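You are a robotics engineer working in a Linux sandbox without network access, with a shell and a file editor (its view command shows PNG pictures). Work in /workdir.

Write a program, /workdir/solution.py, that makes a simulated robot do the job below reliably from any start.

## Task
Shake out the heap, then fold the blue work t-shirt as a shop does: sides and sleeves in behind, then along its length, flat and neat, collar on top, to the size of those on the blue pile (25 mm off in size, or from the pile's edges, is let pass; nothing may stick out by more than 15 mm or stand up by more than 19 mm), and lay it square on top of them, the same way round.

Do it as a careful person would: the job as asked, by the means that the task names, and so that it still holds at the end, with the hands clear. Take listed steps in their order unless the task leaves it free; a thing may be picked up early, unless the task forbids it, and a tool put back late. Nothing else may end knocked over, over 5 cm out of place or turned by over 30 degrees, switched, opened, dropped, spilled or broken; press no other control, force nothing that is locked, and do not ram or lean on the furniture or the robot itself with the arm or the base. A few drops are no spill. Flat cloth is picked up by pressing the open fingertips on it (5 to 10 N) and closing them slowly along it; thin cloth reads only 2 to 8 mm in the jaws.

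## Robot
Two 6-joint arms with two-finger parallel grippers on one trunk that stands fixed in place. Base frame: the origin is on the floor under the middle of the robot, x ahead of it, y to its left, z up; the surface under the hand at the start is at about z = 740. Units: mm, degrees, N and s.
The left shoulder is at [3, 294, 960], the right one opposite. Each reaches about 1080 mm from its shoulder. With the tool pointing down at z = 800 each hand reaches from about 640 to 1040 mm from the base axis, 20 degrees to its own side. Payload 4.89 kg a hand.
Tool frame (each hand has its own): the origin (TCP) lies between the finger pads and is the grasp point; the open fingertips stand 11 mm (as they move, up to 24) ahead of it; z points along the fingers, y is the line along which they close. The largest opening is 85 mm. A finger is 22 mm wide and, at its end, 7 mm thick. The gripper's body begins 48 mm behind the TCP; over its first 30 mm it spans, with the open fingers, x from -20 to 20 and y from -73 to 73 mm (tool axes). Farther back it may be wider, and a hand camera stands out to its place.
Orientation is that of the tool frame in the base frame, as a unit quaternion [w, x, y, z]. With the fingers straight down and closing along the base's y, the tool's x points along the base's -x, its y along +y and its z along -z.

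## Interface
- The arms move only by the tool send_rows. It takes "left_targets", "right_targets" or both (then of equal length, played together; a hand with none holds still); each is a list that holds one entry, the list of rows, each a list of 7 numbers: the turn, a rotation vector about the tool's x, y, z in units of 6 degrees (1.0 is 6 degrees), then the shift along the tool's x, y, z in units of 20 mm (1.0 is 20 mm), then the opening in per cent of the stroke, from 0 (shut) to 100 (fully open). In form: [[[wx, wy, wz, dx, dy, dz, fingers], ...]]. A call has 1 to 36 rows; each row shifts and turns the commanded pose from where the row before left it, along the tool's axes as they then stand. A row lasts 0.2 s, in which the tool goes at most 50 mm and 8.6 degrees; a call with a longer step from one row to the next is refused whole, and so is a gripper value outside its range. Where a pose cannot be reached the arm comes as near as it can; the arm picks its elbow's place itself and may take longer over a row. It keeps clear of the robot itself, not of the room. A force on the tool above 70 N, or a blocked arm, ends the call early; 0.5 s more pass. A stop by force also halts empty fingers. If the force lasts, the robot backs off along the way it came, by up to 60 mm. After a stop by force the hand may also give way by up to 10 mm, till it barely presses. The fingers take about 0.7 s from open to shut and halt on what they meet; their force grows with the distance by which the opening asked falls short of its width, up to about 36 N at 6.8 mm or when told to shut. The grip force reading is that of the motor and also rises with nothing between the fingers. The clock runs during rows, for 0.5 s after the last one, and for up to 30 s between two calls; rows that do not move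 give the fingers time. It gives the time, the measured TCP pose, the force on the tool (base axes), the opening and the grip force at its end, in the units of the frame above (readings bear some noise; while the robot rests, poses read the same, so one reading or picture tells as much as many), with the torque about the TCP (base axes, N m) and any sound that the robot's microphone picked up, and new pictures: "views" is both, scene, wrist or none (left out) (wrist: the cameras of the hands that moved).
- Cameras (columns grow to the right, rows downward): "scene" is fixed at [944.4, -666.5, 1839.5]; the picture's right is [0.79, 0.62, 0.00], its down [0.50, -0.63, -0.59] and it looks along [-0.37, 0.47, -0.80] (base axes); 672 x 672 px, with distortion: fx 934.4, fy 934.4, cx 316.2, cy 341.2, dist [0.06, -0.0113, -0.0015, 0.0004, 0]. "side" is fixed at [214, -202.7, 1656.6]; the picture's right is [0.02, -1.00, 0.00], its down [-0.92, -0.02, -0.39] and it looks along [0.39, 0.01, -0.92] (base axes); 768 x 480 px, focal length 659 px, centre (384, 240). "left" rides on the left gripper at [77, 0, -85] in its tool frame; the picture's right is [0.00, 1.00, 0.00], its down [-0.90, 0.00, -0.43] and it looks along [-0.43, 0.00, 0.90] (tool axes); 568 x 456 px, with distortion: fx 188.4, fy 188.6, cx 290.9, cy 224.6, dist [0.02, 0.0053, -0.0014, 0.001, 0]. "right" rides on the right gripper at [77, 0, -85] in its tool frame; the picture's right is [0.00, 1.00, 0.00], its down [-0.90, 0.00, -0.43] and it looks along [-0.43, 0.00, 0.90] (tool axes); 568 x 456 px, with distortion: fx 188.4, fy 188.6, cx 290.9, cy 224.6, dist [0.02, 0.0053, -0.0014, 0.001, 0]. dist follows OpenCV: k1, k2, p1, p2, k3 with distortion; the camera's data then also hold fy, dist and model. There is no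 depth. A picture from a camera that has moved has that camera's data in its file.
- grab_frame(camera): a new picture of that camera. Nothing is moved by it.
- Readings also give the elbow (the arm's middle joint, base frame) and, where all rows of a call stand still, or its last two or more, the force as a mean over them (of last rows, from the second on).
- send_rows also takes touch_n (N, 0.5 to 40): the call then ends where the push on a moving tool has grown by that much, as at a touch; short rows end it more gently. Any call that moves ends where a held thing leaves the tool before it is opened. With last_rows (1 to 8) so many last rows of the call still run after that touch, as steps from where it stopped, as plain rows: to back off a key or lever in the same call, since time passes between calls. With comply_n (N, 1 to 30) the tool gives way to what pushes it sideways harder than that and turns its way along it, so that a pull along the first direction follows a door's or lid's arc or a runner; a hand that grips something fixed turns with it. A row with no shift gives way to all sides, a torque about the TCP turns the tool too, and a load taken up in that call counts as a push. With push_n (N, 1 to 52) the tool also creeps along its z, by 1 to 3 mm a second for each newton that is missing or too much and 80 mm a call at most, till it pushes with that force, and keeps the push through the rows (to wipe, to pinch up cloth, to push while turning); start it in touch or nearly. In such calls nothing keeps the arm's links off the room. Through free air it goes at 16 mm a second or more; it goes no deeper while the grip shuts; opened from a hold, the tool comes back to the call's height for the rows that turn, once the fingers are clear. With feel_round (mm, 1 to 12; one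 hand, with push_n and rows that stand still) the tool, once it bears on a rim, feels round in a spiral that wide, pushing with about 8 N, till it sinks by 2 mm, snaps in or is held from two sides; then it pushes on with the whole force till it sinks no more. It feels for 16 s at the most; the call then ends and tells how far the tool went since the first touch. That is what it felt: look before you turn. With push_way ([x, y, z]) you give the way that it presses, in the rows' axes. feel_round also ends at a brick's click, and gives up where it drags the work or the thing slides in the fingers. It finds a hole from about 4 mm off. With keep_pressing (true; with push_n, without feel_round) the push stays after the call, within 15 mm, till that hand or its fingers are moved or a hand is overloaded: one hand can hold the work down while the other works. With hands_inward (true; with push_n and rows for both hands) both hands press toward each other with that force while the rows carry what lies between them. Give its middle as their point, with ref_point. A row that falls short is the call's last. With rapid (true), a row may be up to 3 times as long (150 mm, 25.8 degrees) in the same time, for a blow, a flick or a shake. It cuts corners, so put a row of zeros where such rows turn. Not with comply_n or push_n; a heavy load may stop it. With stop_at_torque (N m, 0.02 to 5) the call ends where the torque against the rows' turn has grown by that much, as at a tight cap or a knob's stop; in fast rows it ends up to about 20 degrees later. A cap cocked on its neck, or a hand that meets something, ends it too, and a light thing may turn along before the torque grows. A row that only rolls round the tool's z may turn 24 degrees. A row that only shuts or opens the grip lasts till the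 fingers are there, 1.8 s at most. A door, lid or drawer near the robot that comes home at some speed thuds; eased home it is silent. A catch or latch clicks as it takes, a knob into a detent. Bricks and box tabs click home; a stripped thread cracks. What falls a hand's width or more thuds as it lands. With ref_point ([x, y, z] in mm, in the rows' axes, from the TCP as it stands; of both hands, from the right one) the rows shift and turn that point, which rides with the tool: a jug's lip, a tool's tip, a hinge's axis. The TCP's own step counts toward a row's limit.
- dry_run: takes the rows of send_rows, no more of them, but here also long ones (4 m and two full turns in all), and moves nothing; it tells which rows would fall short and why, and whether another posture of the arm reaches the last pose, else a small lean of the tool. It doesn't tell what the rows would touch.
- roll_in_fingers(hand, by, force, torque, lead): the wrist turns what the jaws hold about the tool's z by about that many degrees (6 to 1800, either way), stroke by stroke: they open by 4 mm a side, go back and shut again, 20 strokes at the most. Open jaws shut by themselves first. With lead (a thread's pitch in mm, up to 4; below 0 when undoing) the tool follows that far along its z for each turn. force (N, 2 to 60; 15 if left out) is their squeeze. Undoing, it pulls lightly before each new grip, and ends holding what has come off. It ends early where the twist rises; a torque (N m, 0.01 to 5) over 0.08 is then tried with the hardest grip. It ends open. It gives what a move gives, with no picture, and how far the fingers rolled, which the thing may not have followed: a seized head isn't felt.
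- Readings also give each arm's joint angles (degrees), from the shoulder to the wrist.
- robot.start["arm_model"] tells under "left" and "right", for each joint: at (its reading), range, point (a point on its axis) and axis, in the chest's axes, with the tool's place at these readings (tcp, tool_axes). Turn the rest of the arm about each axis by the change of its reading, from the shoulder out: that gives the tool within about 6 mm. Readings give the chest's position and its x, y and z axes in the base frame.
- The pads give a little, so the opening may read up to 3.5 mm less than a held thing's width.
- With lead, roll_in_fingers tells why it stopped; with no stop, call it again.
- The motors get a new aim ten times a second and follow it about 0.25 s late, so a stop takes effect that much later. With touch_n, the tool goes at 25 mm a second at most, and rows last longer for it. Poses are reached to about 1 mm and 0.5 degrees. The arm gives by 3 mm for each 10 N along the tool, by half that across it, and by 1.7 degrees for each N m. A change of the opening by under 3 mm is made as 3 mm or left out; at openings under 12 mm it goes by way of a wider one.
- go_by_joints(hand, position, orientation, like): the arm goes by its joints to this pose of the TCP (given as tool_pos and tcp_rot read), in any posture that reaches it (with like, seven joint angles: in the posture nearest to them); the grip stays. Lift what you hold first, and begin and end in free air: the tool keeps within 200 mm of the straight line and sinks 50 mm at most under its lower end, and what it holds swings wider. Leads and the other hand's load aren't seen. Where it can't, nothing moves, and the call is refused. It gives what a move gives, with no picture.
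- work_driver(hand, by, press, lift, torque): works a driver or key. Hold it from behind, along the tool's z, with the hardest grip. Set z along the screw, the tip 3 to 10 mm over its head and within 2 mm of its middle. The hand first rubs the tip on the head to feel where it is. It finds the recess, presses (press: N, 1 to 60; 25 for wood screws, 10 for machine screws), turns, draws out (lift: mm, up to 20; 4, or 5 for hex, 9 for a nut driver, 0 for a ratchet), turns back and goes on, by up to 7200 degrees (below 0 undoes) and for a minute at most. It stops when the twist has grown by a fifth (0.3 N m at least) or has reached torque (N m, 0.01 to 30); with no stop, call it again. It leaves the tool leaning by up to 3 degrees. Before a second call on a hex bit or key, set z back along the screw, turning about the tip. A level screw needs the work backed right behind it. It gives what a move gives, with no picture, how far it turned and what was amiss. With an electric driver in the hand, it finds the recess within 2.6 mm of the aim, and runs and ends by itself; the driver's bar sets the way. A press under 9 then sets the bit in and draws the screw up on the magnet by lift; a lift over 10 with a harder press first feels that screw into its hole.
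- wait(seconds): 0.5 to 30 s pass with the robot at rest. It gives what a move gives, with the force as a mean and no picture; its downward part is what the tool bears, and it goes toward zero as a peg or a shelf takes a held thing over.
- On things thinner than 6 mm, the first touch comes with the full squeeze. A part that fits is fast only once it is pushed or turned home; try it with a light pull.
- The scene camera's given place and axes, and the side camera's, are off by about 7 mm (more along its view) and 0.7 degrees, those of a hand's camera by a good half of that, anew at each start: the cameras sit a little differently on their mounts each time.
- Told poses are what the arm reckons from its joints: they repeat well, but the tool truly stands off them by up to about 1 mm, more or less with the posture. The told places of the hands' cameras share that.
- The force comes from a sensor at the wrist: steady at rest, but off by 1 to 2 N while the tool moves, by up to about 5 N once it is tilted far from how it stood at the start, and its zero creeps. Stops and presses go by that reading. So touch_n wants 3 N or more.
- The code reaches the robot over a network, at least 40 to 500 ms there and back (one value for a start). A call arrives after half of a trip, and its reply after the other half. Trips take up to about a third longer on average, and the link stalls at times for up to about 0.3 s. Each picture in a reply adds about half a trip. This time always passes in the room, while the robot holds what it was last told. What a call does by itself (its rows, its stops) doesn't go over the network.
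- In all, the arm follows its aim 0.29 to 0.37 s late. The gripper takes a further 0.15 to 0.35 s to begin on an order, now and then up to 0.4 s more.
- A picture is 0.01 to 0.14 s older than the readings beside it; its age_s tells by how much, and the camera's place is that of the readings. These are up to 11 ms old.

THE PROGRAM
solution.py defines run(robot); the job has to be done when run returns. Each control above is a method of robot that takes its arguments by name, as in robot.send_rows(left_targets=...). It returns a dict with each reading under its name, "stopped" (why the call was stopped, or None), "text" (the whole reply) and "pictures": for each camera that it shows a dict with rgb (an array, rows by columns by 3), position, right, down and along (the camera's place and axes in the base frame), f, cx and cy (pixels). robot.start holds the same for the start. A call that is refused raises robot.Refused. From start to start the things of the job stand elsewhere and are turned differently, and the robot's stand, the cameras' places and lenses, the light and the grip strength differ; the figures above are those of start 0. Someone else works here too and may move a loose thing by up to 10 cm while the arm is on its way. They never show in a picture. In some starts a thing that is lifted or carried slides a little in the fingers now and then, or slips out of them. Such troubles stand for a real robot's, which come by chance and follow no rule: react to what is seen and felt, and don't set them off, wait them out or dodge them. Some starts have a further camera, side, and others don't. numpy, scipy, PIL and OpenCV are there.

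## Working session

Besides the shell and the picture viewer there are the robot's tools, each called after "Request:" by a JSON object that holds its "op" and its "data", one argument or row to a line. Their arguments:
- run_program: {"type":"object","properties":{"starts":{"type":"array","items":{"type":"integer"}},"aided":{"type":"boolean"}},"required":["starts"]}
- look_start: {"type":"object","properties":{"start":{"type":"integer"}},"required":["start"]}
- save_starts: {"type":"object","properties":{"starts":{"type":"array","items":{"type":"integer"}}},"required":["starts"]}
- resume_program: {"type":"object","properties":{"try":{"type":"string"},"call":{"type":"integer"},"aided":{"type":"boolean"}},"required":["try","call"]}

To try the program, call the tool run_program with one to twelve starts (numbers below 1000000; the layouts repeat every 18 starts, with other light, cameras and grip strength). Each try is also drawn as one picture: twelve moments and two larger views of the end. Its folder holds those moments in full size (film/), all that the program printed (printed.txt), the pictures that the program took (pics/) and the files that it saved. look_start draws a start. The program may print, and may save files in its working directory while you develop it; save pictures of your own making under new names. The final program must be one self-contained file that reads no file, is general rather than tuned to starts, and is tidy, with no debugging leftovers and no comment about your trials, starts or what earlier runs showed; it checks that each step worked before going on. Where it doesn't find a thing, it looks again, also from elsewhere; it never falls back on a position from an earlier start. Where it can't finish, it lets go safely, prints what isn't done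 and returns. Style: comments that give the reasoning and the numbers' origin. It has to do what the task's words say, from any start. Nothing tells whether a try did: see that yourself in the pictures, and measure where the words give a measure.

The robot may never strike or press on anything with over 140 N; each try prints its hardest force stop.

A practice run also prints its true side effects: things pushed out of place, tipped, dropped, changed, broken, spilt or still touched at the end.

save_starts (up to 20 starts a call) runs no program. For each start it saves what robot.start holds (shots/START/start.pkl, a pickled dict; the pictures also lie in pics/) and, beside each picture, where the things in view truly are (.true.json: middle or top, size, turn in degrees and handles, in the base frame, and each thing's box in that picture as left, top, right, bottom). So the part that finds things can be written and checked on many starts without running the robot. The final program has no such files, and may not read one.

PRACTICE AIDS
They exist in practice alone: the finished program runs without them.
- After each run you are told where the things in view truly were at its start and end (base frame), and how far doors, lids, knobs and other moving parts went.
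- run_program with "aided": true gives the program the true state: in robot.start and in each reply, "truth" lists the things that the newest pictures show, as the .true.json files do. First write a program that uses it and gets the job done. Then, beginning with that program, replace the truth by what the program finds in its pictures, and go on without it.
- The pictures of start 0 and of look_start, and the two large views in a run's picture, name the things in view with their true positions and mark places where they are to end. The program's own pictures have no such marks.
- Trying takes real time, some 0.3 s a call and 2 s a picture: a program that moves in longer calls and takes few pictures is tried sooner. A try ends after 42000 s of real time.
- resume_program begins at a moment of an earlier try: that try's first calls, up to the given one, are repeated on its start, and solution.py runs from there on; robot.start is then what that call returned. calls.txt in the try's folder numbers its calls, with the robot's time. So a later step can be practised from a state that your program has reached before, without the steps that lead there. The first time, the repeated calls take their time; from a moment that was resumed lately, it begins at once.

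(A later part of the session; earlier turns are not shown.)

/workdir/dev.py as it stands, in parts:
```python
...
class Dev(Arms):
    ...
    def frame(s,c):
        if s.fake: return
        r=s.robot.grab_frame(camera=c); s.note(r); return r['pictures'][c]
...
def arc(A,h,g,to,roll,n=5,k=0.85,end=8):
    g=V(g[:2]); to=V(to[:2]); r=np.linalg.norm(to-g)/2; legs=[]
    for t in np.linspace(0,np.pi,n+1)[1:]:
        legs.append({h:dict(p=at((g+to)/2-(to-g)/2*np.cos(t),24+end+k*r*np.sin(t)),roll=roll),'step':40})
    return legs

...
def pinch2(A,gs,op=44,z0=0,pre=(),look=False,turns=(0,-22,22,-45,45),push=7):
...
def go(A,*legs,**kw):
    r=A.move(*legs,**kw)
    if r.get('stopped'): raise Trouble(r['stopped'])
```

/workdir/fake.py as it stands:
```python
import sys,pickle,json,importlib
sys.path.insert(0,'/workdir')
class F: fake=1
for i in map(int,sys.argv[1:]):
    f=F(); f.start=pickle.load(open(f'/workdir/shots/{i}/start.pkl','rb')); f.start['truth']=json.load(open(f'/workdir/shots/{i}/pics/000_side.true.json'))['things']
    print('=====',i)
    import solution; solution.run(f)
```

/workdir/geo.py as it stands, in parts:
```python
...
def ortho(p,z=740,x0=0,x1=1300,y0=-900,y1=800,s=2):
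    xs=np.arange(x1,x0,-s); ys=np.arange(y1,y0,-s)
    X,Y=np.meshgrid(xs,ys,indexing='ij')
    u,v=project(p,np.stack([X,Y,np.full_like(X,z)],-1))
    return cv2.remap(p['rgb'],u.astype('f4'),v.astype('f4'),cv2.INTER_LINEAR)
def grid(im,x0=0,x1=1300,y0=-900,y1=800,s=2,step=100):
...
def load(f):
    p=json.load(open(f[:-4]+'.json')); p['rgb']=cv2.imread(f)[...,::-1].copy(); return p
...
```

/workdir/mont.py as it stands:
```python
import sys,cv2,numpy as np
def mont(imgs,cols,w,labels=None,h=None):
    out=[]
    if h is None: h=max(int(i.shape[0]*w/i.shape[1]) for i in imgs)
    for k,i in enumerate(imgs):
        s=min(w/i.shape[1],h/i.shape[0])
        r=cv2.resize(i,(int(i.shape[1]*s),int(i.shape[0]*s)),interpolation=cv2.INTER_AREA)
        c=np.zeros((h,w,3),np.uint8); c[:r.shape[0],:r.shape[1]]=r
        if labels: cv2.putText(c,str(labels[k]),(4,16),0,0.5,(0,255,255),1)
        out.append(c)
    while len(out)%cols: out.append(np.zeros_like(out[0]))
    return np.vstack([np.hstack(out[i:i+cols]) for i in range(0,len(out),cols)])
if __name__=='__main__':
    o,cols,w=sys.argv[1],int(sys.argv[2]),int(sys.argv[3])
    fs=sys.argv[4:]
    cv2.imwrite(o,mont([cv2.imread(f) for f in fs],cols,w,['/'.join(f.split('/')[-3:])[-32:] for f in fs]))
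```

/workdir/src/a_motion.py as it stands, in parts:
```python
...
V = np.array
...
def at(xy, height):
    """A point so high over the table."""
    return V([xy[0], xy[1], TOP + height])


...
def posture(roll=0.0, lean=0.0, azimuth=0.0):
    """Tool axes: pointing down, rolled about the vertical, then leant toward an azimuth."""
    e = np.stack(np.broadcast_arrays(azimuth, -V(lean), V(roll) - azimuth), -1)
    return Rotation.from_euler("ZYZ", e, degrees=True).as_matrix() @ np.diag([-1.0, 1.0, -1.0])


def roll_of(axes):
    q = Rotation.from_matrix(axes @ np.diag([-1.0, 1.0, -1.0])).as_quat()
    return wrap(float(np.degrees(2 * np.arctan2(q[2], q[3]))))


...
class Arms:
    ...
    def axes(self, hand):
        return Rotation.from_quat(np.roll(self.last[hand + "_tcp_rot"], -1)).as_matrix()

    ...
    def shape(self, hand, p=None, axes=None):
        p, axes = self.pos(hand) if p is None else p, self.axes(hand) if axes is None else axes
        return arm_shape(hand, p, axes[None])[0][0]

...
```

```bash
cd /workdir && cut -c1-230 runs/010_start3/printed.txt | head -70; ls runs/010_start3/pics | grep png | tr '\n' ' '; python3 mont.py v/m.png 3 640 runs/010_start3/pics/*_side.png
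```

```text
start 20:48:52
   grip left [848 356] roll,lean,turn [-67. -24. -22.] cost 6.6
   grip right [872 -78] roll,lean,turn [45.  0.  0.] cost 0.1
-- rows 15 {'room': 39, 'limits': 72, 'arms': 236} cpu 0.04 maxlean {'left': 24, 'right': 0}
   real 7.0 clock 70.5  
   left is [852.8 347.1 768.6] err [ 1.4 -0.8  1.2] F [0.1, -1.3, 1.6] w 46.4 0.0
   right is [871.8 -78.7 765.5] err [-0.2 -0.7 -0.2] F [0.2, -0.2, 0.7] w 45.6 0.1
   truth [[891, -96, 741], [866, 379, 742], [405, 467, 753], [399, -216, 757]] neck [510.0, 121.0, 746.0] open 0.74 top 775.0
   close real 74.4 clock 78.4 None [('left', array([852.1, 347.5, 768.6]), [-0.6, -1.5, 7.2], 3.5, 37.1), ('right', array([871.7, -78. , 767.2]), [0.8, 1.4, 6.7], 3.5, 4.3)]
   truth [[875, -80, 741], [851, 372, 742], [404, 463, 753], [404, -214, 755]] neck [518.0, 118.0, 746.0] open 0.75 top 774.0
   more clock 79.7 [('left', [-0.8, -1.2, 7.2], 3.5, 36.5), ('right', [0.8, 1.4, 6.8], 3.5, 3.8)]
   more clock 81.0 [('left', [-0.6, -1.4, 7.2], 3.5, 36.9), ('right', [0.7, 1.1, 6.5], 3.5, 3.9)]
   more clock 82.2 [('left', [-0.5, -1.1, 7.2], 3.5, 37.1), ('right', [0.8, 1.3, 6.7], 3.5, 3.5)]
-- rows 23 {'room': 29, 'limits': 58, 'arms': 247} cpu 0.08 maxlean {'left': 24, 'right': 12}
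   real 59.3 clock 87.5  
   left is [ 281.8  351.6 1436.5] err [-0.2  2.6 -3.5] F [0.0, -2.0, 0.4] w 3.5 36.8
   right is [ 283.4  -95.6 1437.3] err [ 1.4  3.4 -2.7] F [-0.5, 1.2, -0.7] w 2.4 37.3
   truth [[292, -93, 1410], [281, 369, 1405], [299, 372, 884], [296, -84, 886]] neck [285.0, 131.0, 773.0] open 0.1 top 1440.0
   truth [[292, -93, 1410], [281, 369, 1405], [318, 376, 885], [317, -95, 888]] neck [302.0, 133.0, 773.0] open 0.09 top 1440.0
   truth [[292, -93, 1410], [281, 369, 1405], [326, 379, 886], [330, -106, 889]] neck [311.0, 133.0, 774.0] open 0.09 top 1440.0
-- rows 25 {'room': 33, 'limits': 40, 'arms': 254} cpu 0.09 maxlean {'left': 36, 'right': 24}
   real 67.3 clock 93.6  
   left is [998.5 350.3 768.1] err [-3.5  1.3 -1.9] F [-2.0, -2.8, 4.6] w 3.2 36.2
   right is [1001.6  -99.2  772. ] err [-0.4 -0.2  2. ] F [-0.8, 3.3, 1.3] w 2.4 37.1
   truth [[1016, -97, 748], [1010, 378, 748], [561, 383, 745], [573, -105, 741]] neck [377.0, 137.0, 742.0] open 0.89 top 784.0
   truth [[1016, -97, 748], [1009, 378, 748], [561, 383, 745], [573, -105, 741]] neck [377.0, 137.0, 742.0] open 0.89 top 784.0
   truth [[1016, -97, 748], [1010, 378, 748], [561, 383, 745], [573, -105, 741]] neck [377.0, 137.0, 742.0] open 0.89 top 784.0
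-- rows 10 {'room': 29, 'limits': 49, 'arms': 40} cpu 0.04 maxlean {'left': 29, 'right': 48}
   real 30.6 clock 96.5  
   left is [982.3 192.1 773.5] err [0.3 2.2 1.5] F [0.9, 2.3, 5.3] w 3.2 36.3
   right is [983.1  60.1 772.6] err [ 1.1 -0.   0.6] F [-1.4, 0.6, 0.9] w 1.9 36.7
   truth [[1004, 73, 754], [995, 213, 748], [573, 383, 744], [586, -101, 741]] neck [379.0, 137.0, 742.0] open 0.71 top 781.0
-- rows 17 {'room': 30, 'limits': 48, 'arms': 42} cpu 0.07 maxlean {'left': 25, 'right': 48}
   real 41.5 clock 103.0  
   left is [ 627.3  303.5 1288. ] err [ 5.3  3.5 -2. ] F [0.5, 0.2, 0.2] w 40.3 0.2
   right is [ 622.5 -148.7 1288.8] err [ 0.5  1.3 -1.2] F [0.1, -0.1, 0.0] w 40.0 0.2
   truth [[1007, 68, 758], [1002, 203, 767], [573, 383, 744], [585, -101, 741]] neck [379.0, 137.0, 742.0] open 0.71 top 789.0
   truth [[1007, 68, 758], [1002, 203, 767], [573, 383, 744], [585, -101, 741]] neck [379.0, 137.0, 742.0] open 0.71 top 789.0
   truth [[1007, 68, 758], [1002, 203, 767], [573, 383, 744], [585, -101, 741]] neck [379.0, 137.0, 742.0] open 0.71 top 789.0
[array([-69., 628.]), array([ 66., 623.]), array([246., 194.]), array([-238.,  206.])]
   grip right [581.6 -79.3] roll,lean,turn [9. 0. 0.] cost 0.0
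-- rows 15 {'room': 75, 'limits': 154, 'arms': 301} cpu 0.02 maxlean {'right': 0}
   real 7.5 clock 107.0  
   right is [583.2 -79.9 768.3] err [ 1.6 -0.6  1.5] F [-0.2, -0.2, 4.2] w 40.0 0.3
   truth [[1007, 68, 758], [1002, 203, 767], [573, 383, 744], [587, -101, 740]] neck [379.0, 137.0, 742.0] open 0.71 top 789.0
   close real 36.7 clock 110.0 None [('right', array([584.2, -80.1, 769.8]), [0.8, 0.2, 7.8], 4.8, 36.5)]
   truth [[1007, 68, 758], [1002, 203, 767], [573, 383, 744], [586, -86, 740]] neck [382.0, 135.0, 742.0] open 0.71 top 789.0
-- rows 30 {'room': 80, 'limits': 93, 'arms': 140} cpu 0.05 maxlean {'right': 0}
   real 68.9 clock 118.2  
   right is [ 623.8 -139.8 1287.3] err [ 1.8  0.2 -2.7] F [0.1, -0.8, -0.1] w 39.7 0.0
   truth [[919, 39, 756], [979, 160, 768], [572, 383, 744], [523, 156, 752]] neck [383.0, 126.0, 742.0] open 0.5 top 789.0
   grip left [575.8 361.2] roll,lean,turn [7.4 0.  0. ] cost 0.0
-- rows 15 {'room': 75, 'limits': 127, 'arms': 306} cpu 0.01 maxlean {'left': 1}
   real 8.6 clock 121.8  
   left is [577.9 360.2 768.4] err [ 2.1 -1.   1.6] F [-1.1, -1.0, 6.1] w 40.3 0.7
   truth [[919, 39, 756], [979, 160, 768], [572, 383, 740], [523, 156, 752]] neck [383.0, 126.0, 742.0] open 0.5 top 789.0
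   close real 43.4 clock 125.3 None [('left', array([578. , 359.8, 770.5]), [-0.4, 0.9, 6.0], 5.1, 36.7)]
   truth [[919, 39, 756], [979, 160, 768], [576, 368, 740], [524, 158, 752]] neck [385.0, 128.0, 742.0] open 0.5 top 789.0
-- rows 30 {'room': 80, 'limits': 130, 'arms': 201} cpu 0.04 maxlean {'left': 0}
   real 65.1 clock 133.4  
   left is [ 622.8  301.3 1287.3] err [ 0.8  1.3 -2.7] F [0.0, -0.5, -0.3] w 40.0 0.1
   truth [[915, 54, 756], [928, 185, 767], [523, 105, 754], [521, 156, 749]] neck [384.0, 129.0, 742.0] open 0.31 top 800.0
   truth [[915, 54, 756], [928, 185, 767], [523, 105, 754], [521, 156, 749]] neck [384.0, 129.0, 742.0] open 0.31 top 800.0
   truth [[915, 54, 756], [928, 185, 767], [523, 105, 754], [521, 156, 749]] neck [384.0, 129.0, 742.0] open 0.31 top 800.0
   grip left [419. 244.] roll,lean,turn [-90.   0.   0.] cost 0.6
   grip right [419.  14.] roll,lean,turn [-90.   0.   0.] cost 0.6
-- rows 15 {'room': 80, 'limits': 69, 'arms': 82} cpu 0.04 maxlean {'left': 0, 'right': 0}
   real 7.5 clock 137.3  
   left is [418.9 244.9 772.1] err [-0.1  0.9  0.4] F [-0.6, 0.2, 0.7] w 46.1 0.1
   right is [419.6  15.4 771.3] err [ 0.6  1.4 -0.4] F [0.3, -0.2, 0.4] w 45.6 0.0
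031_side.png 032_left.png 032_right.png 033_left.png 033_right.png 038_left.png 038_right.png 040_side.png 041_scene.png 042_left.png 042_right.png 044_side.png 045_scene.png 047_left.png 047_right.png 049_side.png 050_scene.png 054_right.png 059_left.png 061_side.png 062_scene.png 063_left.png 063_right.png 064_left.png 064_right.png 
```

View /workdir/v/m.png

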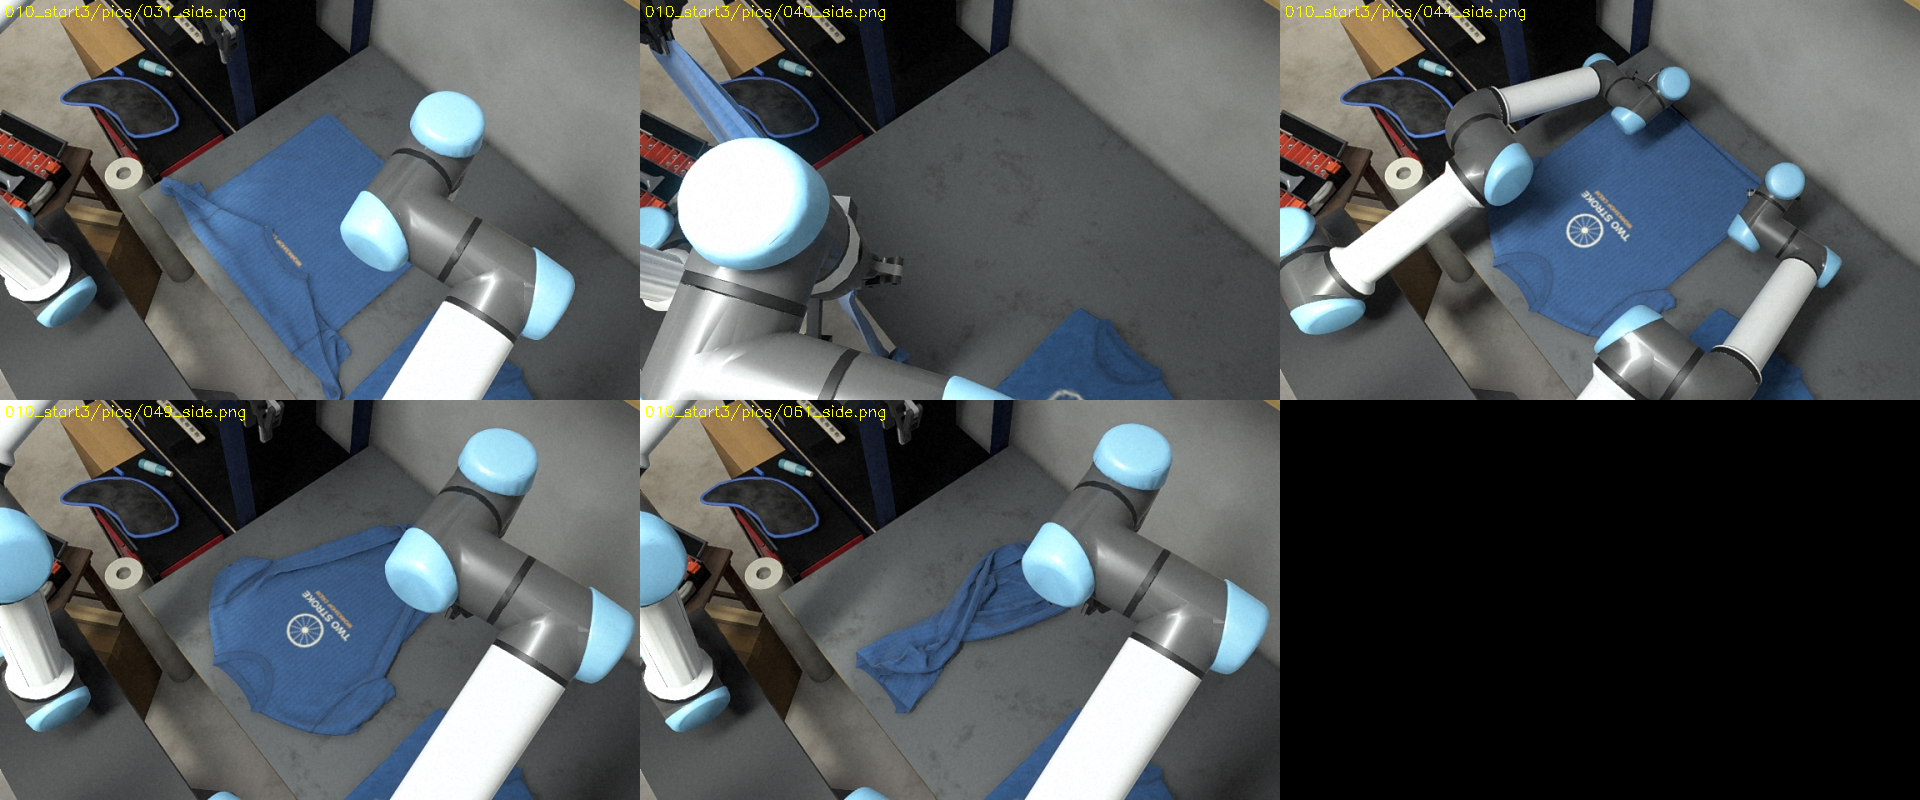

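View /workdir/runs/010_start3/film.png

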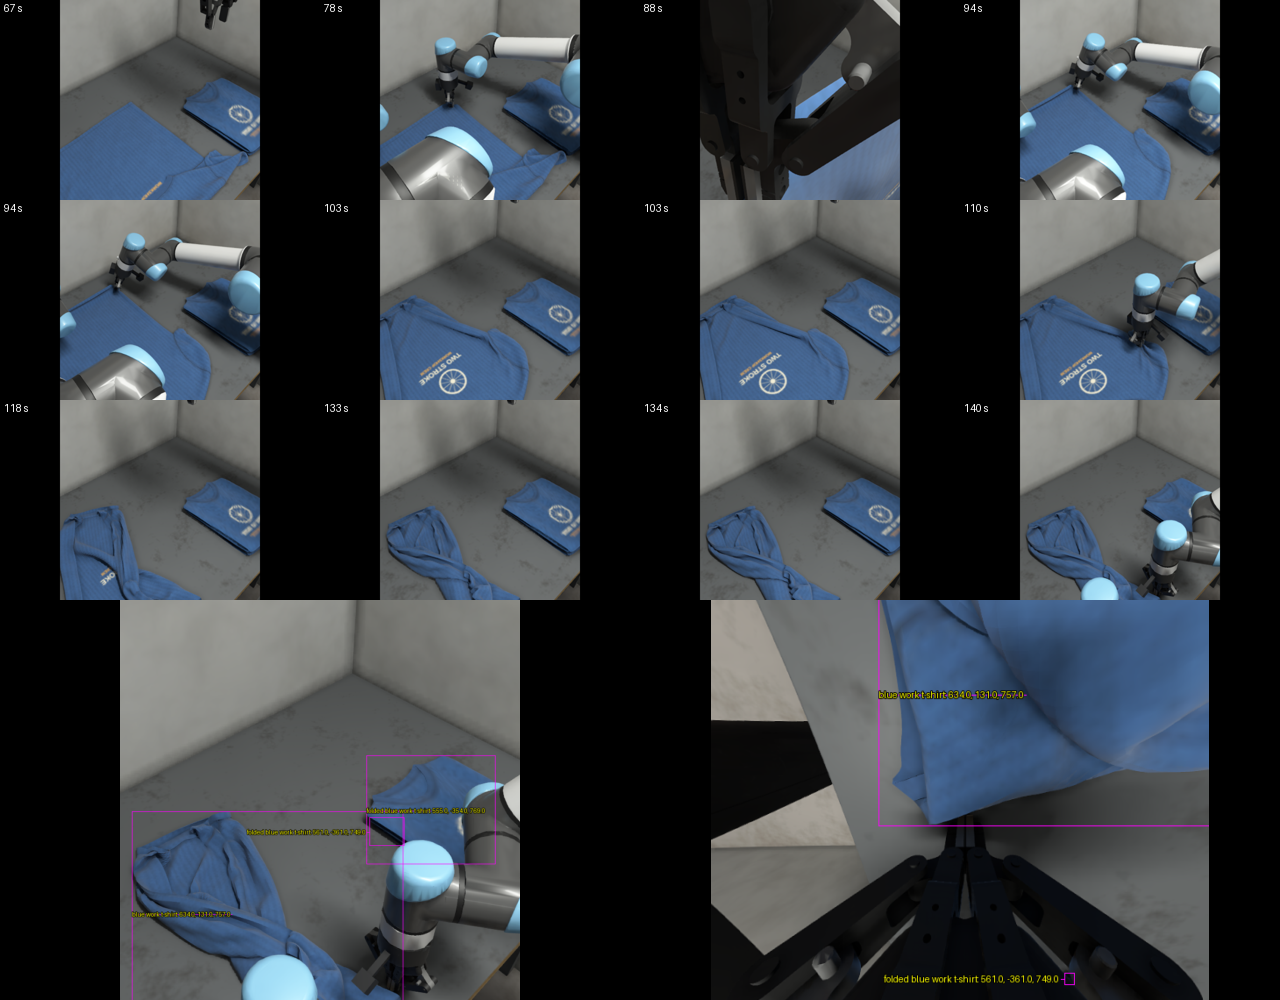

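```bash
cd /workdir && cat > v/o.py <<'EOF'
import sys; sys.path.insert(0,'/workdir')
from geo import *; from mont import mont
out=sys.argv[1]; x0,x1,y0,y1=map(int,sys.argv[2].split(',')); s=float(sys.argv[3]); cols=int(sys.argv[4]); fs=sys.argv[5:]
ims=[grid(ortho(load(f),744,x0,x1,y0,y1,s),x0,x1,y0,y1,s)[...,::-1] for f in fs]
cv2.imwrite(out,mont(ims,cols,ims[0].shape[1],[f[-18:] for f in fs]))
EOF
P=runs/010_start3/pics; python3 v/o.py v/m.png 280,1080,-280,520 1.3 3 $P/044_side.png $P/047_left.png $P/047_right.png $P/054_right.png $P/059_left.png $P/061_side.png;  python3 mont.py v/m2.png 4 480 $P/038_left.png $P/038_right.png $P/042_left.png $P/042_right.png
```

```text
(no output)
```

View /workdir/v/m.png

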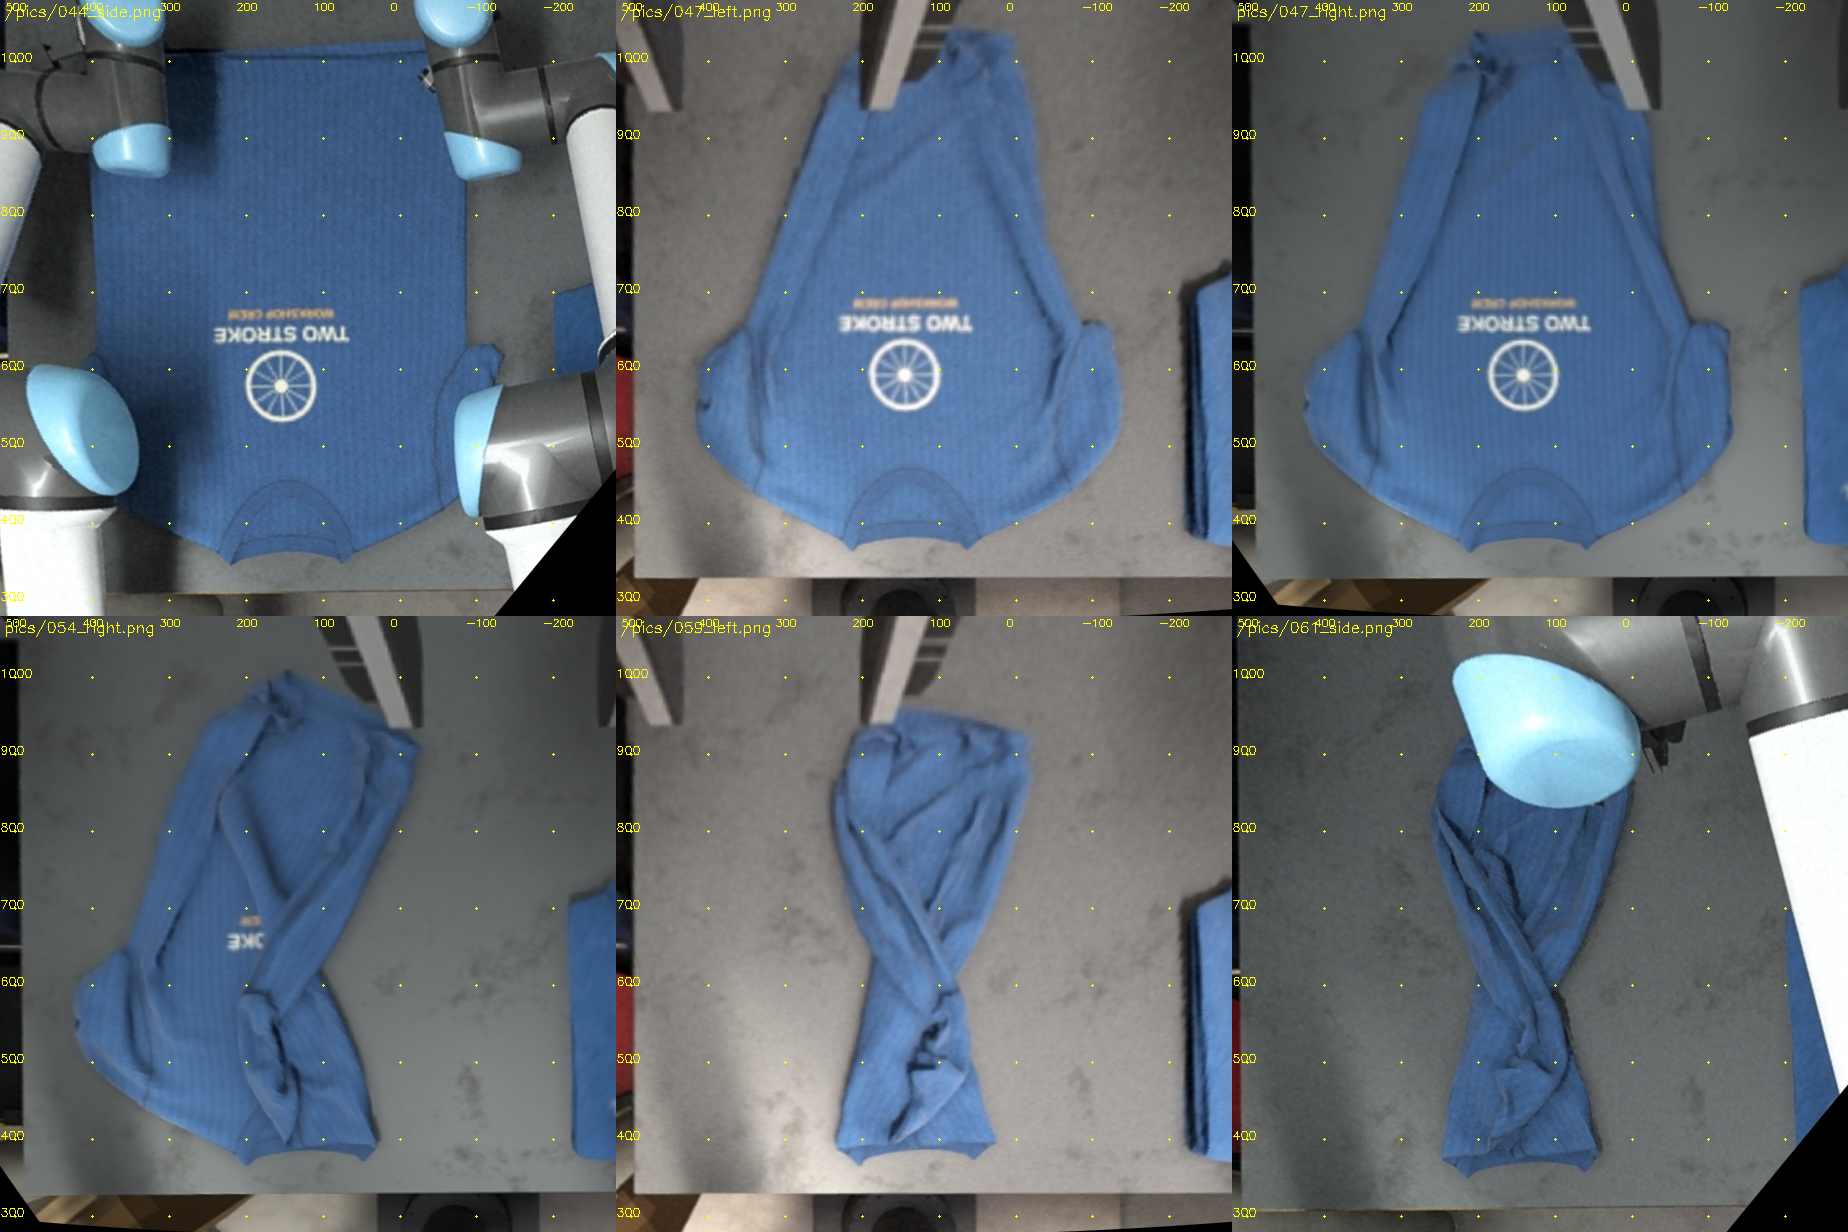

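View /workdir/v/m2.png

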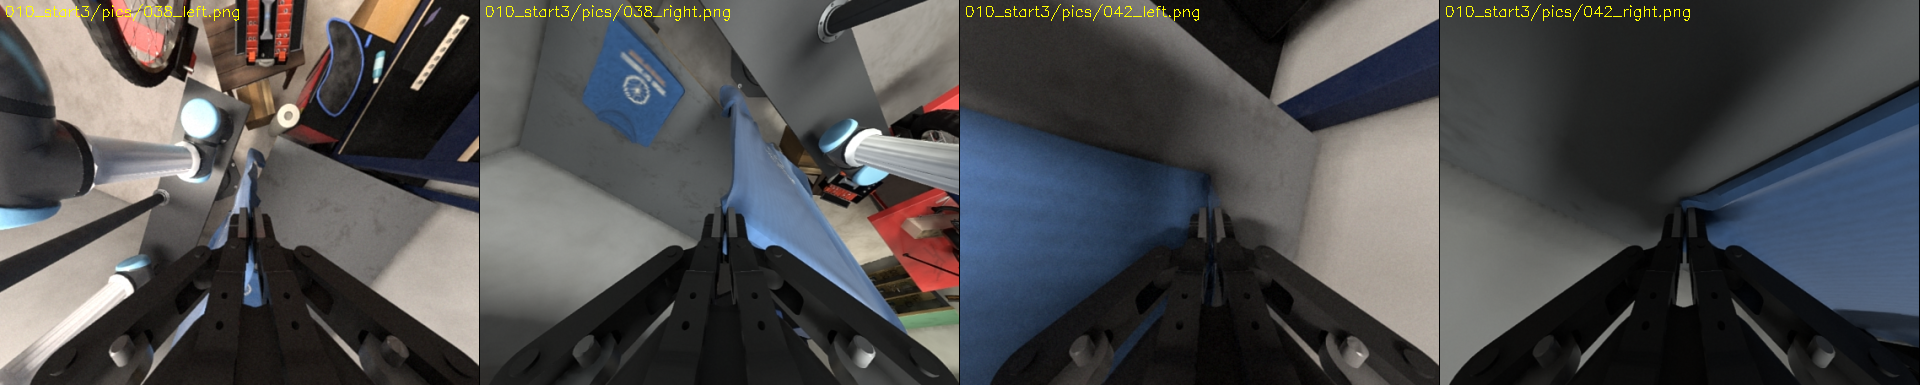

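```bash
cd /workdir && cat runs/010_start3/calls.txt | tr '\n' ';'; cat > solution.py <<'EOF'
import sys; sys.path.insert(0,'/workdir')
from dev import *
def run(robot):
    A=Dev(robot); print('start',time.strftime('%T')); fake=A.fake
    A.corner=X0,YL=(322,500)
    T=lambda x,y,z: V([X0+x,YL-y,740.+z])
    P=lambda *a,**k: dict(p=T(*a),**k)
    a=V([1.,0]); u=V([0,1.]); N=V([375.,137])
    for h,s,e in (('right',-1,269),('left',1,278)):
        g=N+a*170+u*s*(e-14); to=N+a*170+u*s*(280-(e-34))
        pinch2(A,{h:(g,90*s)},op=40,turns=(0,),look=True)
        r=roll_of(A.axes(h))
        go(A,*arc(A,h,g,to,r,end=12),{h:dict(open=40),'rows':3},{h:dict(p=at(to-u*s*20,100))},{h:P(330,370-s*220,550,axes=posture(),open=40)},look=True)
    A.frame('side')
    pinch2(A,dict(left=(N+u*112+a*50,180),right=(N-u*112+a*50,180)),op=46,z0=6,turns=(0,),look=True)
    pc=V([555.,-354]); 
    def pair(m,z,**k): return dict(left=dict(p=at(m+u*112,z)),right=dict(p=at(m-u*112,z)),**k)
    go(A,pair(N+a*60,60),pair(N+a*250,260,step=35),look=True); A.frame('side'); A.frame('scene')
    go(A,pair(N+a*520,560,step=35),pair(N+a*520,690,step=25),dict(left={},rows=3),look=True); A.frame('side'); A.frame('scene')
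    near=pc-a*186
    go(A,pair(near+a*285,700,step=25),dict(left={},rows=6),look=True); A.frame('side'); A.frame('scene')
    go(A,pair(near+a*285,40+24+600,step=20),pair(near,40+24+320,step=30),look=True); A.frame('side'); A.frame('scene')
    go(A,pair(near+a*310,40+24+25,step=30),look=True)
    go(A,dict(left=dict(open=40),right=dict(open=40),rows=3),pair(near+a*320,170),dict(left=P(300,500,450,axes=posture()),right=P(300,900,450,axes=posture())),look=True); A.frame('side'); A.frame('scene')
    print('end',time.strftime('%T'))
EOF
python3 fake.py 3
```

```text
1 3.9 s send_rows;2 7.1 s send_rows;3 15.0 s send_rows;4 16.4 s send_rows;5 19.2 s send_rows;6 26.6 s send_rows;7 31.6 s send_rows;8 32.8 s send_rows;9 32.9 s grab_frame;10 41.7 s send_rows;11 42.7 s send_rows;12 42.9 s grab_frame;13 46.2 s send_rows;14 48.8 s send_rows;15 53.4 s send_rows;16 55.5 s send_rows;17 55.7 s grab_frame;18 62.0 s send_rows;19 62.1 s grab_frame;20 66.7 s send_rows;21 66.8 s grab_frame;22 70.5 s send_rows;23 78.4 s send_rows;24 79.7 s send_rows;25 81.0 s send_rows;26 82.2 s send_rows;27 87.5 s send_rows;28 87.7 s grab_frame;29 87.8 s grab_frame;30 93.6 s send_rows;31 93.7 s grab_frame;32 93.8 s grab_frame;33 96.5 s send_rows;34 103.0 s send_rows;35 103.2 s grab_frame;36 103.3 s grab_frame;37 107.0 s send_rows;38 110.0 s send_rows;39 118.2 s send_rows;40 121.8 s send_rows;41 125.3 s send_rows;42 133.4 s send_rows;43 133.5 s grab_frame;44 133.6 s grab_frame;45 137.3 s send_rows;46 139.7 s send_rows;===== 3
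start 21:05:00
   grip right [ 545. -118.] roll,lean,turn [0. 0. 0.] cost 0.0
-- rows 11 {'room': 75, 'limits': 153, 'arms': 285} cpu 0.02 maxlean {'right': 0}
-- rows 27 {'room': 84, 'limits': 23, 'arms': 83} cpu 0.04 maxlean {'right': 0}
   grip left [545. 401.] roll,lean,turn [0. 0. 0.] cost 0.0
-- rows 9 {'room': 75, 'limits': 110, 'arms': 267} cpu 0.01 maxlean {'left': 0}
-- rows 27 {'room': 84, 'limits': 113, 'arms': 217} cpu 0.04 maxlean {'left': 0}
   grip left [425. 249.] roll,lean,turn [-90.   0.   0.] cost 0.6
   grip right [425.  25.] roll,lean,turn [-90.   0.   0.] cost 0.6
-- rows 15 {'room': 80, 'limits': 71, 'arms': 76} cpu 0.04 maxlean {'left': 0, 'right': 0}
-- rows 9 {'room': 108, 'limits': 78, 'arms': 76} cpu 0.03 maxlean {'left': 0, 'right': 0}
-- rows 21 {'room': 4, 'limits': 47, 'arms': 76} cpu 0.05 maxlean {'left': 60, 'right': 84}
-- rows 30 {'room': 15, 'limits': 40, 'arms': 110} cpu 0.06 maxlean {'left': 72, 'right': 80}
-- rows 17 {'room': 47, 'limits': 61, 'arms': 72} cpu 0.05 maxlean {'left': 72, 'right': 24}
-- rows 15 {'room': 45, 'limits': 92, 'arms': 65} cpu 0.04 maxlean {'left': 21, 'right': 12}
-- rows 17 {'room': 45, 'limits': 52, 'arms': 65} cpu 0.04 maxlean {'left': 12, 'right': 12}
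end 21:05:00
```

```bash
cd /workdir && sed -i 's/pair(N+a\*520,560,step=35),pair(N+a\*520,690,step=25)/pair(N+a*430,480,step=35),pair(N+a*380,690,step=25)/' solution.py && python3 fake.py 3 | tail -7
```

```text
-- rows 9 {'room': 108, 'limits': 78, 'arms': 76} cpu 0.03 maxlean {'left': 0, 'right': 0}
-- rows 23 {'room': 60, 'limits': 41, 'arms': 78} cpu 0.05 maxlean {'left': 36, 'right': 48}
-- rows 27 {'room': 47, 'limits': 47, 'arms': 113} cpu 0.04 maxlean {'left': 72, 'right': 46}
-- rows 17 {'room': 47, 'limits': 65, 'arms': 92} cpu 0.05 maxlean {'left': 66, 'right': 24}
-- rows 15 {'room': 45, 'limits': 104, 'arms': 80} cpu 0.03 maxlean {'left': 22, 'right': 12}
-- rows 17 {'room': 45, 'limits': 63, 'arms': 80} cpu 0.04 maxlean {'left': 12, 'right': 12}
end 21:05:09
```

Request:
{"op": "resume_program", "data": {
  "try": "010_start3",
  "call": 36,
  "aided": true
}}

```text
start 3: the program ran to its end; ended at 182 s after 31 calls; force stops 0; side effects: none; picture: runs/011_start3/film.png
truly, at the start (base frame, mm): blue work t-shirt middle [557.0, 41.0, 780.0], its own corners (two of the hem, then the upper outer ends) [[440.0, 61.0, 742.0], [570.0, 59.0, 742.0], [445.0, -54.0, 741.0], [490.0, 117.0, 741.0]], the middle of its top edge [687.0, 3.0, 745.0], 13% lying open; folded blue work t-shirt middle [555.0, -354.0, 769.0], turned -89.0 degrees; folded blue work t-shirt middle [561.0, -361.0, 749.0], turned -92.0 degrees
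truly, at the end (base frame, mm): blue work t-shirt middle [562.0, -369.0, 796.0], its own corners (two of the hem, then the upper outer ends) [[721.0, -422.0, 783.0], [699.0, -337.0, 781.0], [558.0, -250.0, 785.0], [561.0, -420.0, 784.0]], the middle of its top edge [638.0, -361.0, 819.0], 25% lying open; folded blue work t-shirt middle [555.0, -354.0, 769.0], turned -89.0 degrees; folded blue work t-shirt middle [561.0, -361.0, 749.0], turned -92.0 degrees
1433.0
-- rows 27 {'room': 47, 'limits': 48, 'arms': 113} cpu 0.03 maxlean {'left': 72, 'right': 46}
   real 56.7 clock 168.5  
   left is [ 656.4 -242.8 1440.8] err [ 2.4 -0.8  0.8] F [-4.5, 4.9, -6.9] w 2.9 7.7
   right is [ 654.5 -466.1 1441.6] err [ 0.5 -0.1  1.6] F [1.3, 1.3, -1.0] w 4.0 36.4
   truth [[696, -414, 803], [701, -345, 812], [715, -260, 1276], [725, -434, 1265]] neck [622.0, -368.0, 1386.0] open 0.08 top 1445.0
   truth [[694, -414, 803], [698, -346, 812], [715, -261, 1276], [724, -435, 1265]] neck [622.0, -368.0, 1386.0] open 0.08 top 1445.0
   truth [[695, -414, 802], [696, -346, 812], [715, -261, 1276], [725, -435, 1265]] neck [622.0, -368.0, 1386.0] open 0.08 top 1445.0
-- rows 17 {'room': 47, 'limits': 65, 'arms': 92} cpu 0.04 maxlean {'left': 66, 'right': 24}
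   real 35.3 clock 172.9  
   left is [ 369.2 -241.8 1124. ] err [0.2 0.2 0. ] F [-0.8, 1.4, -2.4] w 2.9 7.3
   right is [ 369.3 -467.2 1124.1] err [ 0.3 -1.2  0.1] F [1.1, 0.6, -0.1] w 4.0 36.8
   truth [[710, -414, 788], [699, -340, 784], [430, -237, 938], [440, -430, 943]] neck [330.0, -366.0, 1079.0] open 0.3 top 1116.0
   truth [[710, -414, 788], [699, -340, 784], [428, -236, 938], [446, -432, 947]] neck [330.0, -366.0, 1078.0] open 0.3 top 1116.0
   truth [[710, -414, 788], [699, -340, 784], [425, -234, 937], [444, -434, 946]] neck [330.0, -366.0, 1079.0] open 0.3 top 1116.0
-- rows 15 {'room': 45, 'limits': 104, 'arms': 80} cpu 0.04 maxlean {'left': 22, 'right': 12}
   real 41.0 clock 176.8  
   left is [ 678.6 -242.7  830.1] err [-0.4 -0.7  1.1] F [-0.9, 0.2, -0.9] w 2.9 8.1
   right is [ 677.4 -465.2  828. ] err [-1.6  0.8 -1. ] F [-0.4, 0.9, 0.9] w 4.0 36.6
   truth [[719, -422, 784], [699, -337, 781], [558, -249, 786], [562, -419, 784]] neck [648.0, -362.0, 831.0] open 0.25 top 856.0
-- rows 17 {'room': 45, 'limits': 63, 'arms': 79} cpu 0.04 maxlean {'left': 12, 'right': 12}
   real 37.8 clock 181.7  
   left is [ 622.9   -0.5 1188.9] err [ 0.9 -0.5 -1.1] F [-0.2, -0.1, -0.1] w 39.7 0.0
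   right is [ 623.1 -400.1 1189.5] err [ 1.1 -0.1 -0.5] F [0.8, -0.1, 0.1] w 40.0 0.0
   truth [[721, -422, 783], [699, -337, 781], [558, -250, 785], [561, -420, 784]] neck [638.0, -361.0, 819.0] open 0.25 top 854.0
   truth [[721, -422, 783], [699, -337, 781], [558, -250, 785], [561, -420, 784]] neck [638.0, -361.0, 819.0] open 0.25 top 854.0
   truth [[721, -422, 783], [699, -337, 781], [558, -250, 785], [561, -420, 784]] neck [638.0, -361.0, 819.0] open 0.25 top 854.0
end 21:26:56
```

```bash
cd /workdir && cut -c1-200 runs/011_start3/printed.txt | head -52; ls runs/011_start3/pics | grep png | tr '\n' ' '; python3 mont.py v/m.png 4 480 $(ls runs/011_start3/pics/*_s*.png)
```

```text
start 21:11:01
   grip right [ 545. -118.] roll,lean,turn [0. 0. 0.] cost 0.0
-- rows 15 {'room': 75, 'limits': 153, 'arms': 308} cpu 0.02 maxlean {'right': 0}
   real 8.0 clock 107.0  
   right is [ 547.1 -117.9  768.3] err [2.1 0.1 1.5] F [-0.4, -0.7, 5.3] w 40.3 0.5
   truth [[1007, 68, 758], [1002, 203, 767], [573, 383, 744], [587, -101, 741]] neck [379.0, 137.0, 742.0] open 0.71 top 789.0
   close real 42.8 clock 109.9 None [('right', array([ 547.5, -117.2,  769.6]), [-0.1, 1.0, 7.4], 4.0, 36.9)]
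   truth [[1004, 68, 758], [1002, 203, 767], [573, 383, 744], [589, -114, 741]] neck [383.0, 133.0, 742.0] open 0.72 top 789.0
-- rows 27 {'room': 84, 'limits': 23, 'arms': 166} cpu 0.03 maxlean {'right': 0}
   real 56.6 clock 116.6  
   right is [ 651.8  -90.8 1287.7] err [-0.2 -0.8 -2.3] F [0.1, -0.2, 0.3] w 40.0 0.0
   truth [[1006, 75, 757], [1001, 203, 767], [573, 383, 744], [576, 57, 764]] neck [383.0, 132.0, 742.0] open 0.62 top 789.0
   grip left [545. 401.] roll,lean,turn [0. 0. 0.] cost 0.0
-- rows 15 {'room': 75, 'limits': 110, 'arms': 262} cpu 0.01 maxlean {'left': 1}
   real 12.3 clock 120.2  
   left is [546.2 401.3 767.3] err [1.2 0.3 0.5] F [-0.1, 0.2, 2.6] w 40.3 0.4
   truth [[1006, 75, 757], [1001, 203, 767], [574, 384, 741], [576, 57, 764]] neck [383.0, 132.0, 742.0] open 0.62 top 789.0
   close real 149.7 clock 127.5 None [('left', array([546.4, 401.1, 768. ]), [-0.4, -2.1, 7.4], 4.8, 9.9)]
   truth [[1006, 75, 757], [998, 202, 768], [577, 398, 741], [576, 57, 764]] neck [384.0, 133.0, 742.0] open 0.62 top 784.0
   more clock 128.8 [('left', [-0.5, -1.9, 7.2], 4.8, 9.0)]
   more clock 130.0 [('left', [-0.5, -2.0, 6.9], 4.8, 9.8)]
   more clock 131.3 [('left', [-0.4, -1.8, 7.4], 4.8, 9.5)]
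-- rows 27 {'room': 84, 'limits': 113, 'arms': 217} cpu 0.03 maxlean {'left': 0}
   real 81.0 clock 137.8  
   left is [ 653.1  347.9 1286.7] err [ 1.1 -2.1 -3.3] F [-0.1, -0.1, 0.3] w 40.3 0.0
   truth [[1006, 75, 757], [999, 202, 768], [565, 213, 761], [577, 58, 764]] neck [384.0, 133.0, 742.0] open 0.53 top 787.0
   truth [[1006, 75, 757], [999, 202, 768], [565, 213, 761], [577, 58, 764]] neck [384.0, 133.0, 742.0] open 0.53 top 787.0
   grip left [425. 249.] roll,lean,turn [-90.   0.   0.] cost 0.6
   grip right [425.  25.] roll,lean,turn [-90.   0.   0.] cost 0.6
-- rows 15 {'room': 80, 'limits': 71, 'arms': 76} cpu 0.03 maxlean {'left': 0, 'right': 0}
   real 20.8 clock 142.4  
   left is [423.9 248.7 772.9] err [-1.1 -0.3  1.2] F [-0.3, 0.4, -0.1] w 46.4 0.0
   right is [426.2  25.2 770.5] err [ 1.2  0.2 -1.2] F [0.7, -0.3, 0.5] w 46.1 0.0
   truth [[1006, 75, 757], [999, 202, 768], [565, 213, 761], [577, 58, 764]] neck [384.0, 133.0, 742.0] open 0.53 top 787.0
   close real 168.7 clock 150.4 None [('left', array([424.6, 249.4, 767.8]), [1.1, 0.1, 7.5], 3.2, 8.8), ('right', array([427.2,  26.3, 768.6]), [0.4, 0.2, 7.2], 6.7, 4.5)]
   truth [[1002, 74, 757], [998, 201, 768], [556, 215, 761], [568, 58, 763]] neck [377.0, 132.0, 742.0] open 0.53 top 787.0
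   more clock 151.7 [('left', [1.2, 0.3, 7.3], 3.2, 9.6), ('right', [0.3, 0.3, 7.0], 6.7, 4.8)]
   more clock 152.9 [('left', [1.2, 0.3, 7.4], 3.2, 8.8), ('right', [0.6, 0.2, 6.9], 6.7, 4.8)]
   more clock 154.2 [('left', [1.0, 0.3, 7.5], 3.2, 9.2), ('right', [0.3, 0.4, 7.1], 6.7, 4.8)]
-- rows 9 {'room': 108, 'limits': 78, 'arms': 76} cpu 0.03 maxlean {'left': 0, 'right': 0}
   real 30.6 clock 156.7  
   left is [625.6 251.1 996.1] err [ 0.6  2.1 -3.9] F [0.2, 0.4, -0.1] w 2.9 7.7
   right is [625.6  25.3 995.1] err [ 0.6  0.3 -4.9] F [-0.2, -0.2, -0.2] w 4.0 37.1
   truth [[1002, 74, 757], [998, 201, 768], [662, 261, 807], [690, 36, 831]] neck [581.0, 133.0, 958.0] open 0.37 top 989.0
   truth [[1002, 74, 757], [998, 201, 768], [659, 258, 805], [695, 50, 829]] neck [581.0, 133.0, 960.0] open 0.37 top 990.0
   truth [[1002, 74, 757], [998, 201, 768], [661, 258, 806], [696, 53, 829]] neck [581.0, 133.0, 959.0] open 0.37 top 990.0
-- rows 23 {'room': 60, 'limits': 41, 'arms': 80} cpu 0.05 maxlean {'left': 36, 'right': 48}
   real 53.9 clock 162.2  
   left is [ 754.1  250.6 1430.4] err [-0.9  1.6  0.4] F [-1.5, 1.9, -4.1] w 2.9 7.3
   right is [ 755.6   25.9 1429. ] err [ 0.6  0.9 -1. ] F [-1.5, 0.6, -1.5] w 4.0 36.8
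   truth [[809, 108, 810], [844, 229, 786], [808, 253, 1242], [839, 84, 1280]] neck [725.0, 142.0, 1370.0] open 0.08 top 1433.0
   truth [[806, 109, 810], [844, 228, 786], [808, 253, 1242], [838, 85, 1279]] neck [725.0, 142.0, 1370.0] open 0.08 top 1433.0
051_scene.png 052_right.png 053_right.png 055_right.png 057_left.png 058_left.png 063_left.png 065_side.png 066_left.png 066_right.png 067_left.png 067_right.png 072_left.png 072_right.png 073_side.png 074_scene.png 075_left.png 075_right.png 076_side.png 077_scene.png 078_left.png 078_right.png 079_side.png 080_scene.png 081_left.png 081_right.png 082_side.png 083_scene.png 084_left.png 084_right.png 085_left.png 085_right.png 086_side.png 087_scene.png 
```

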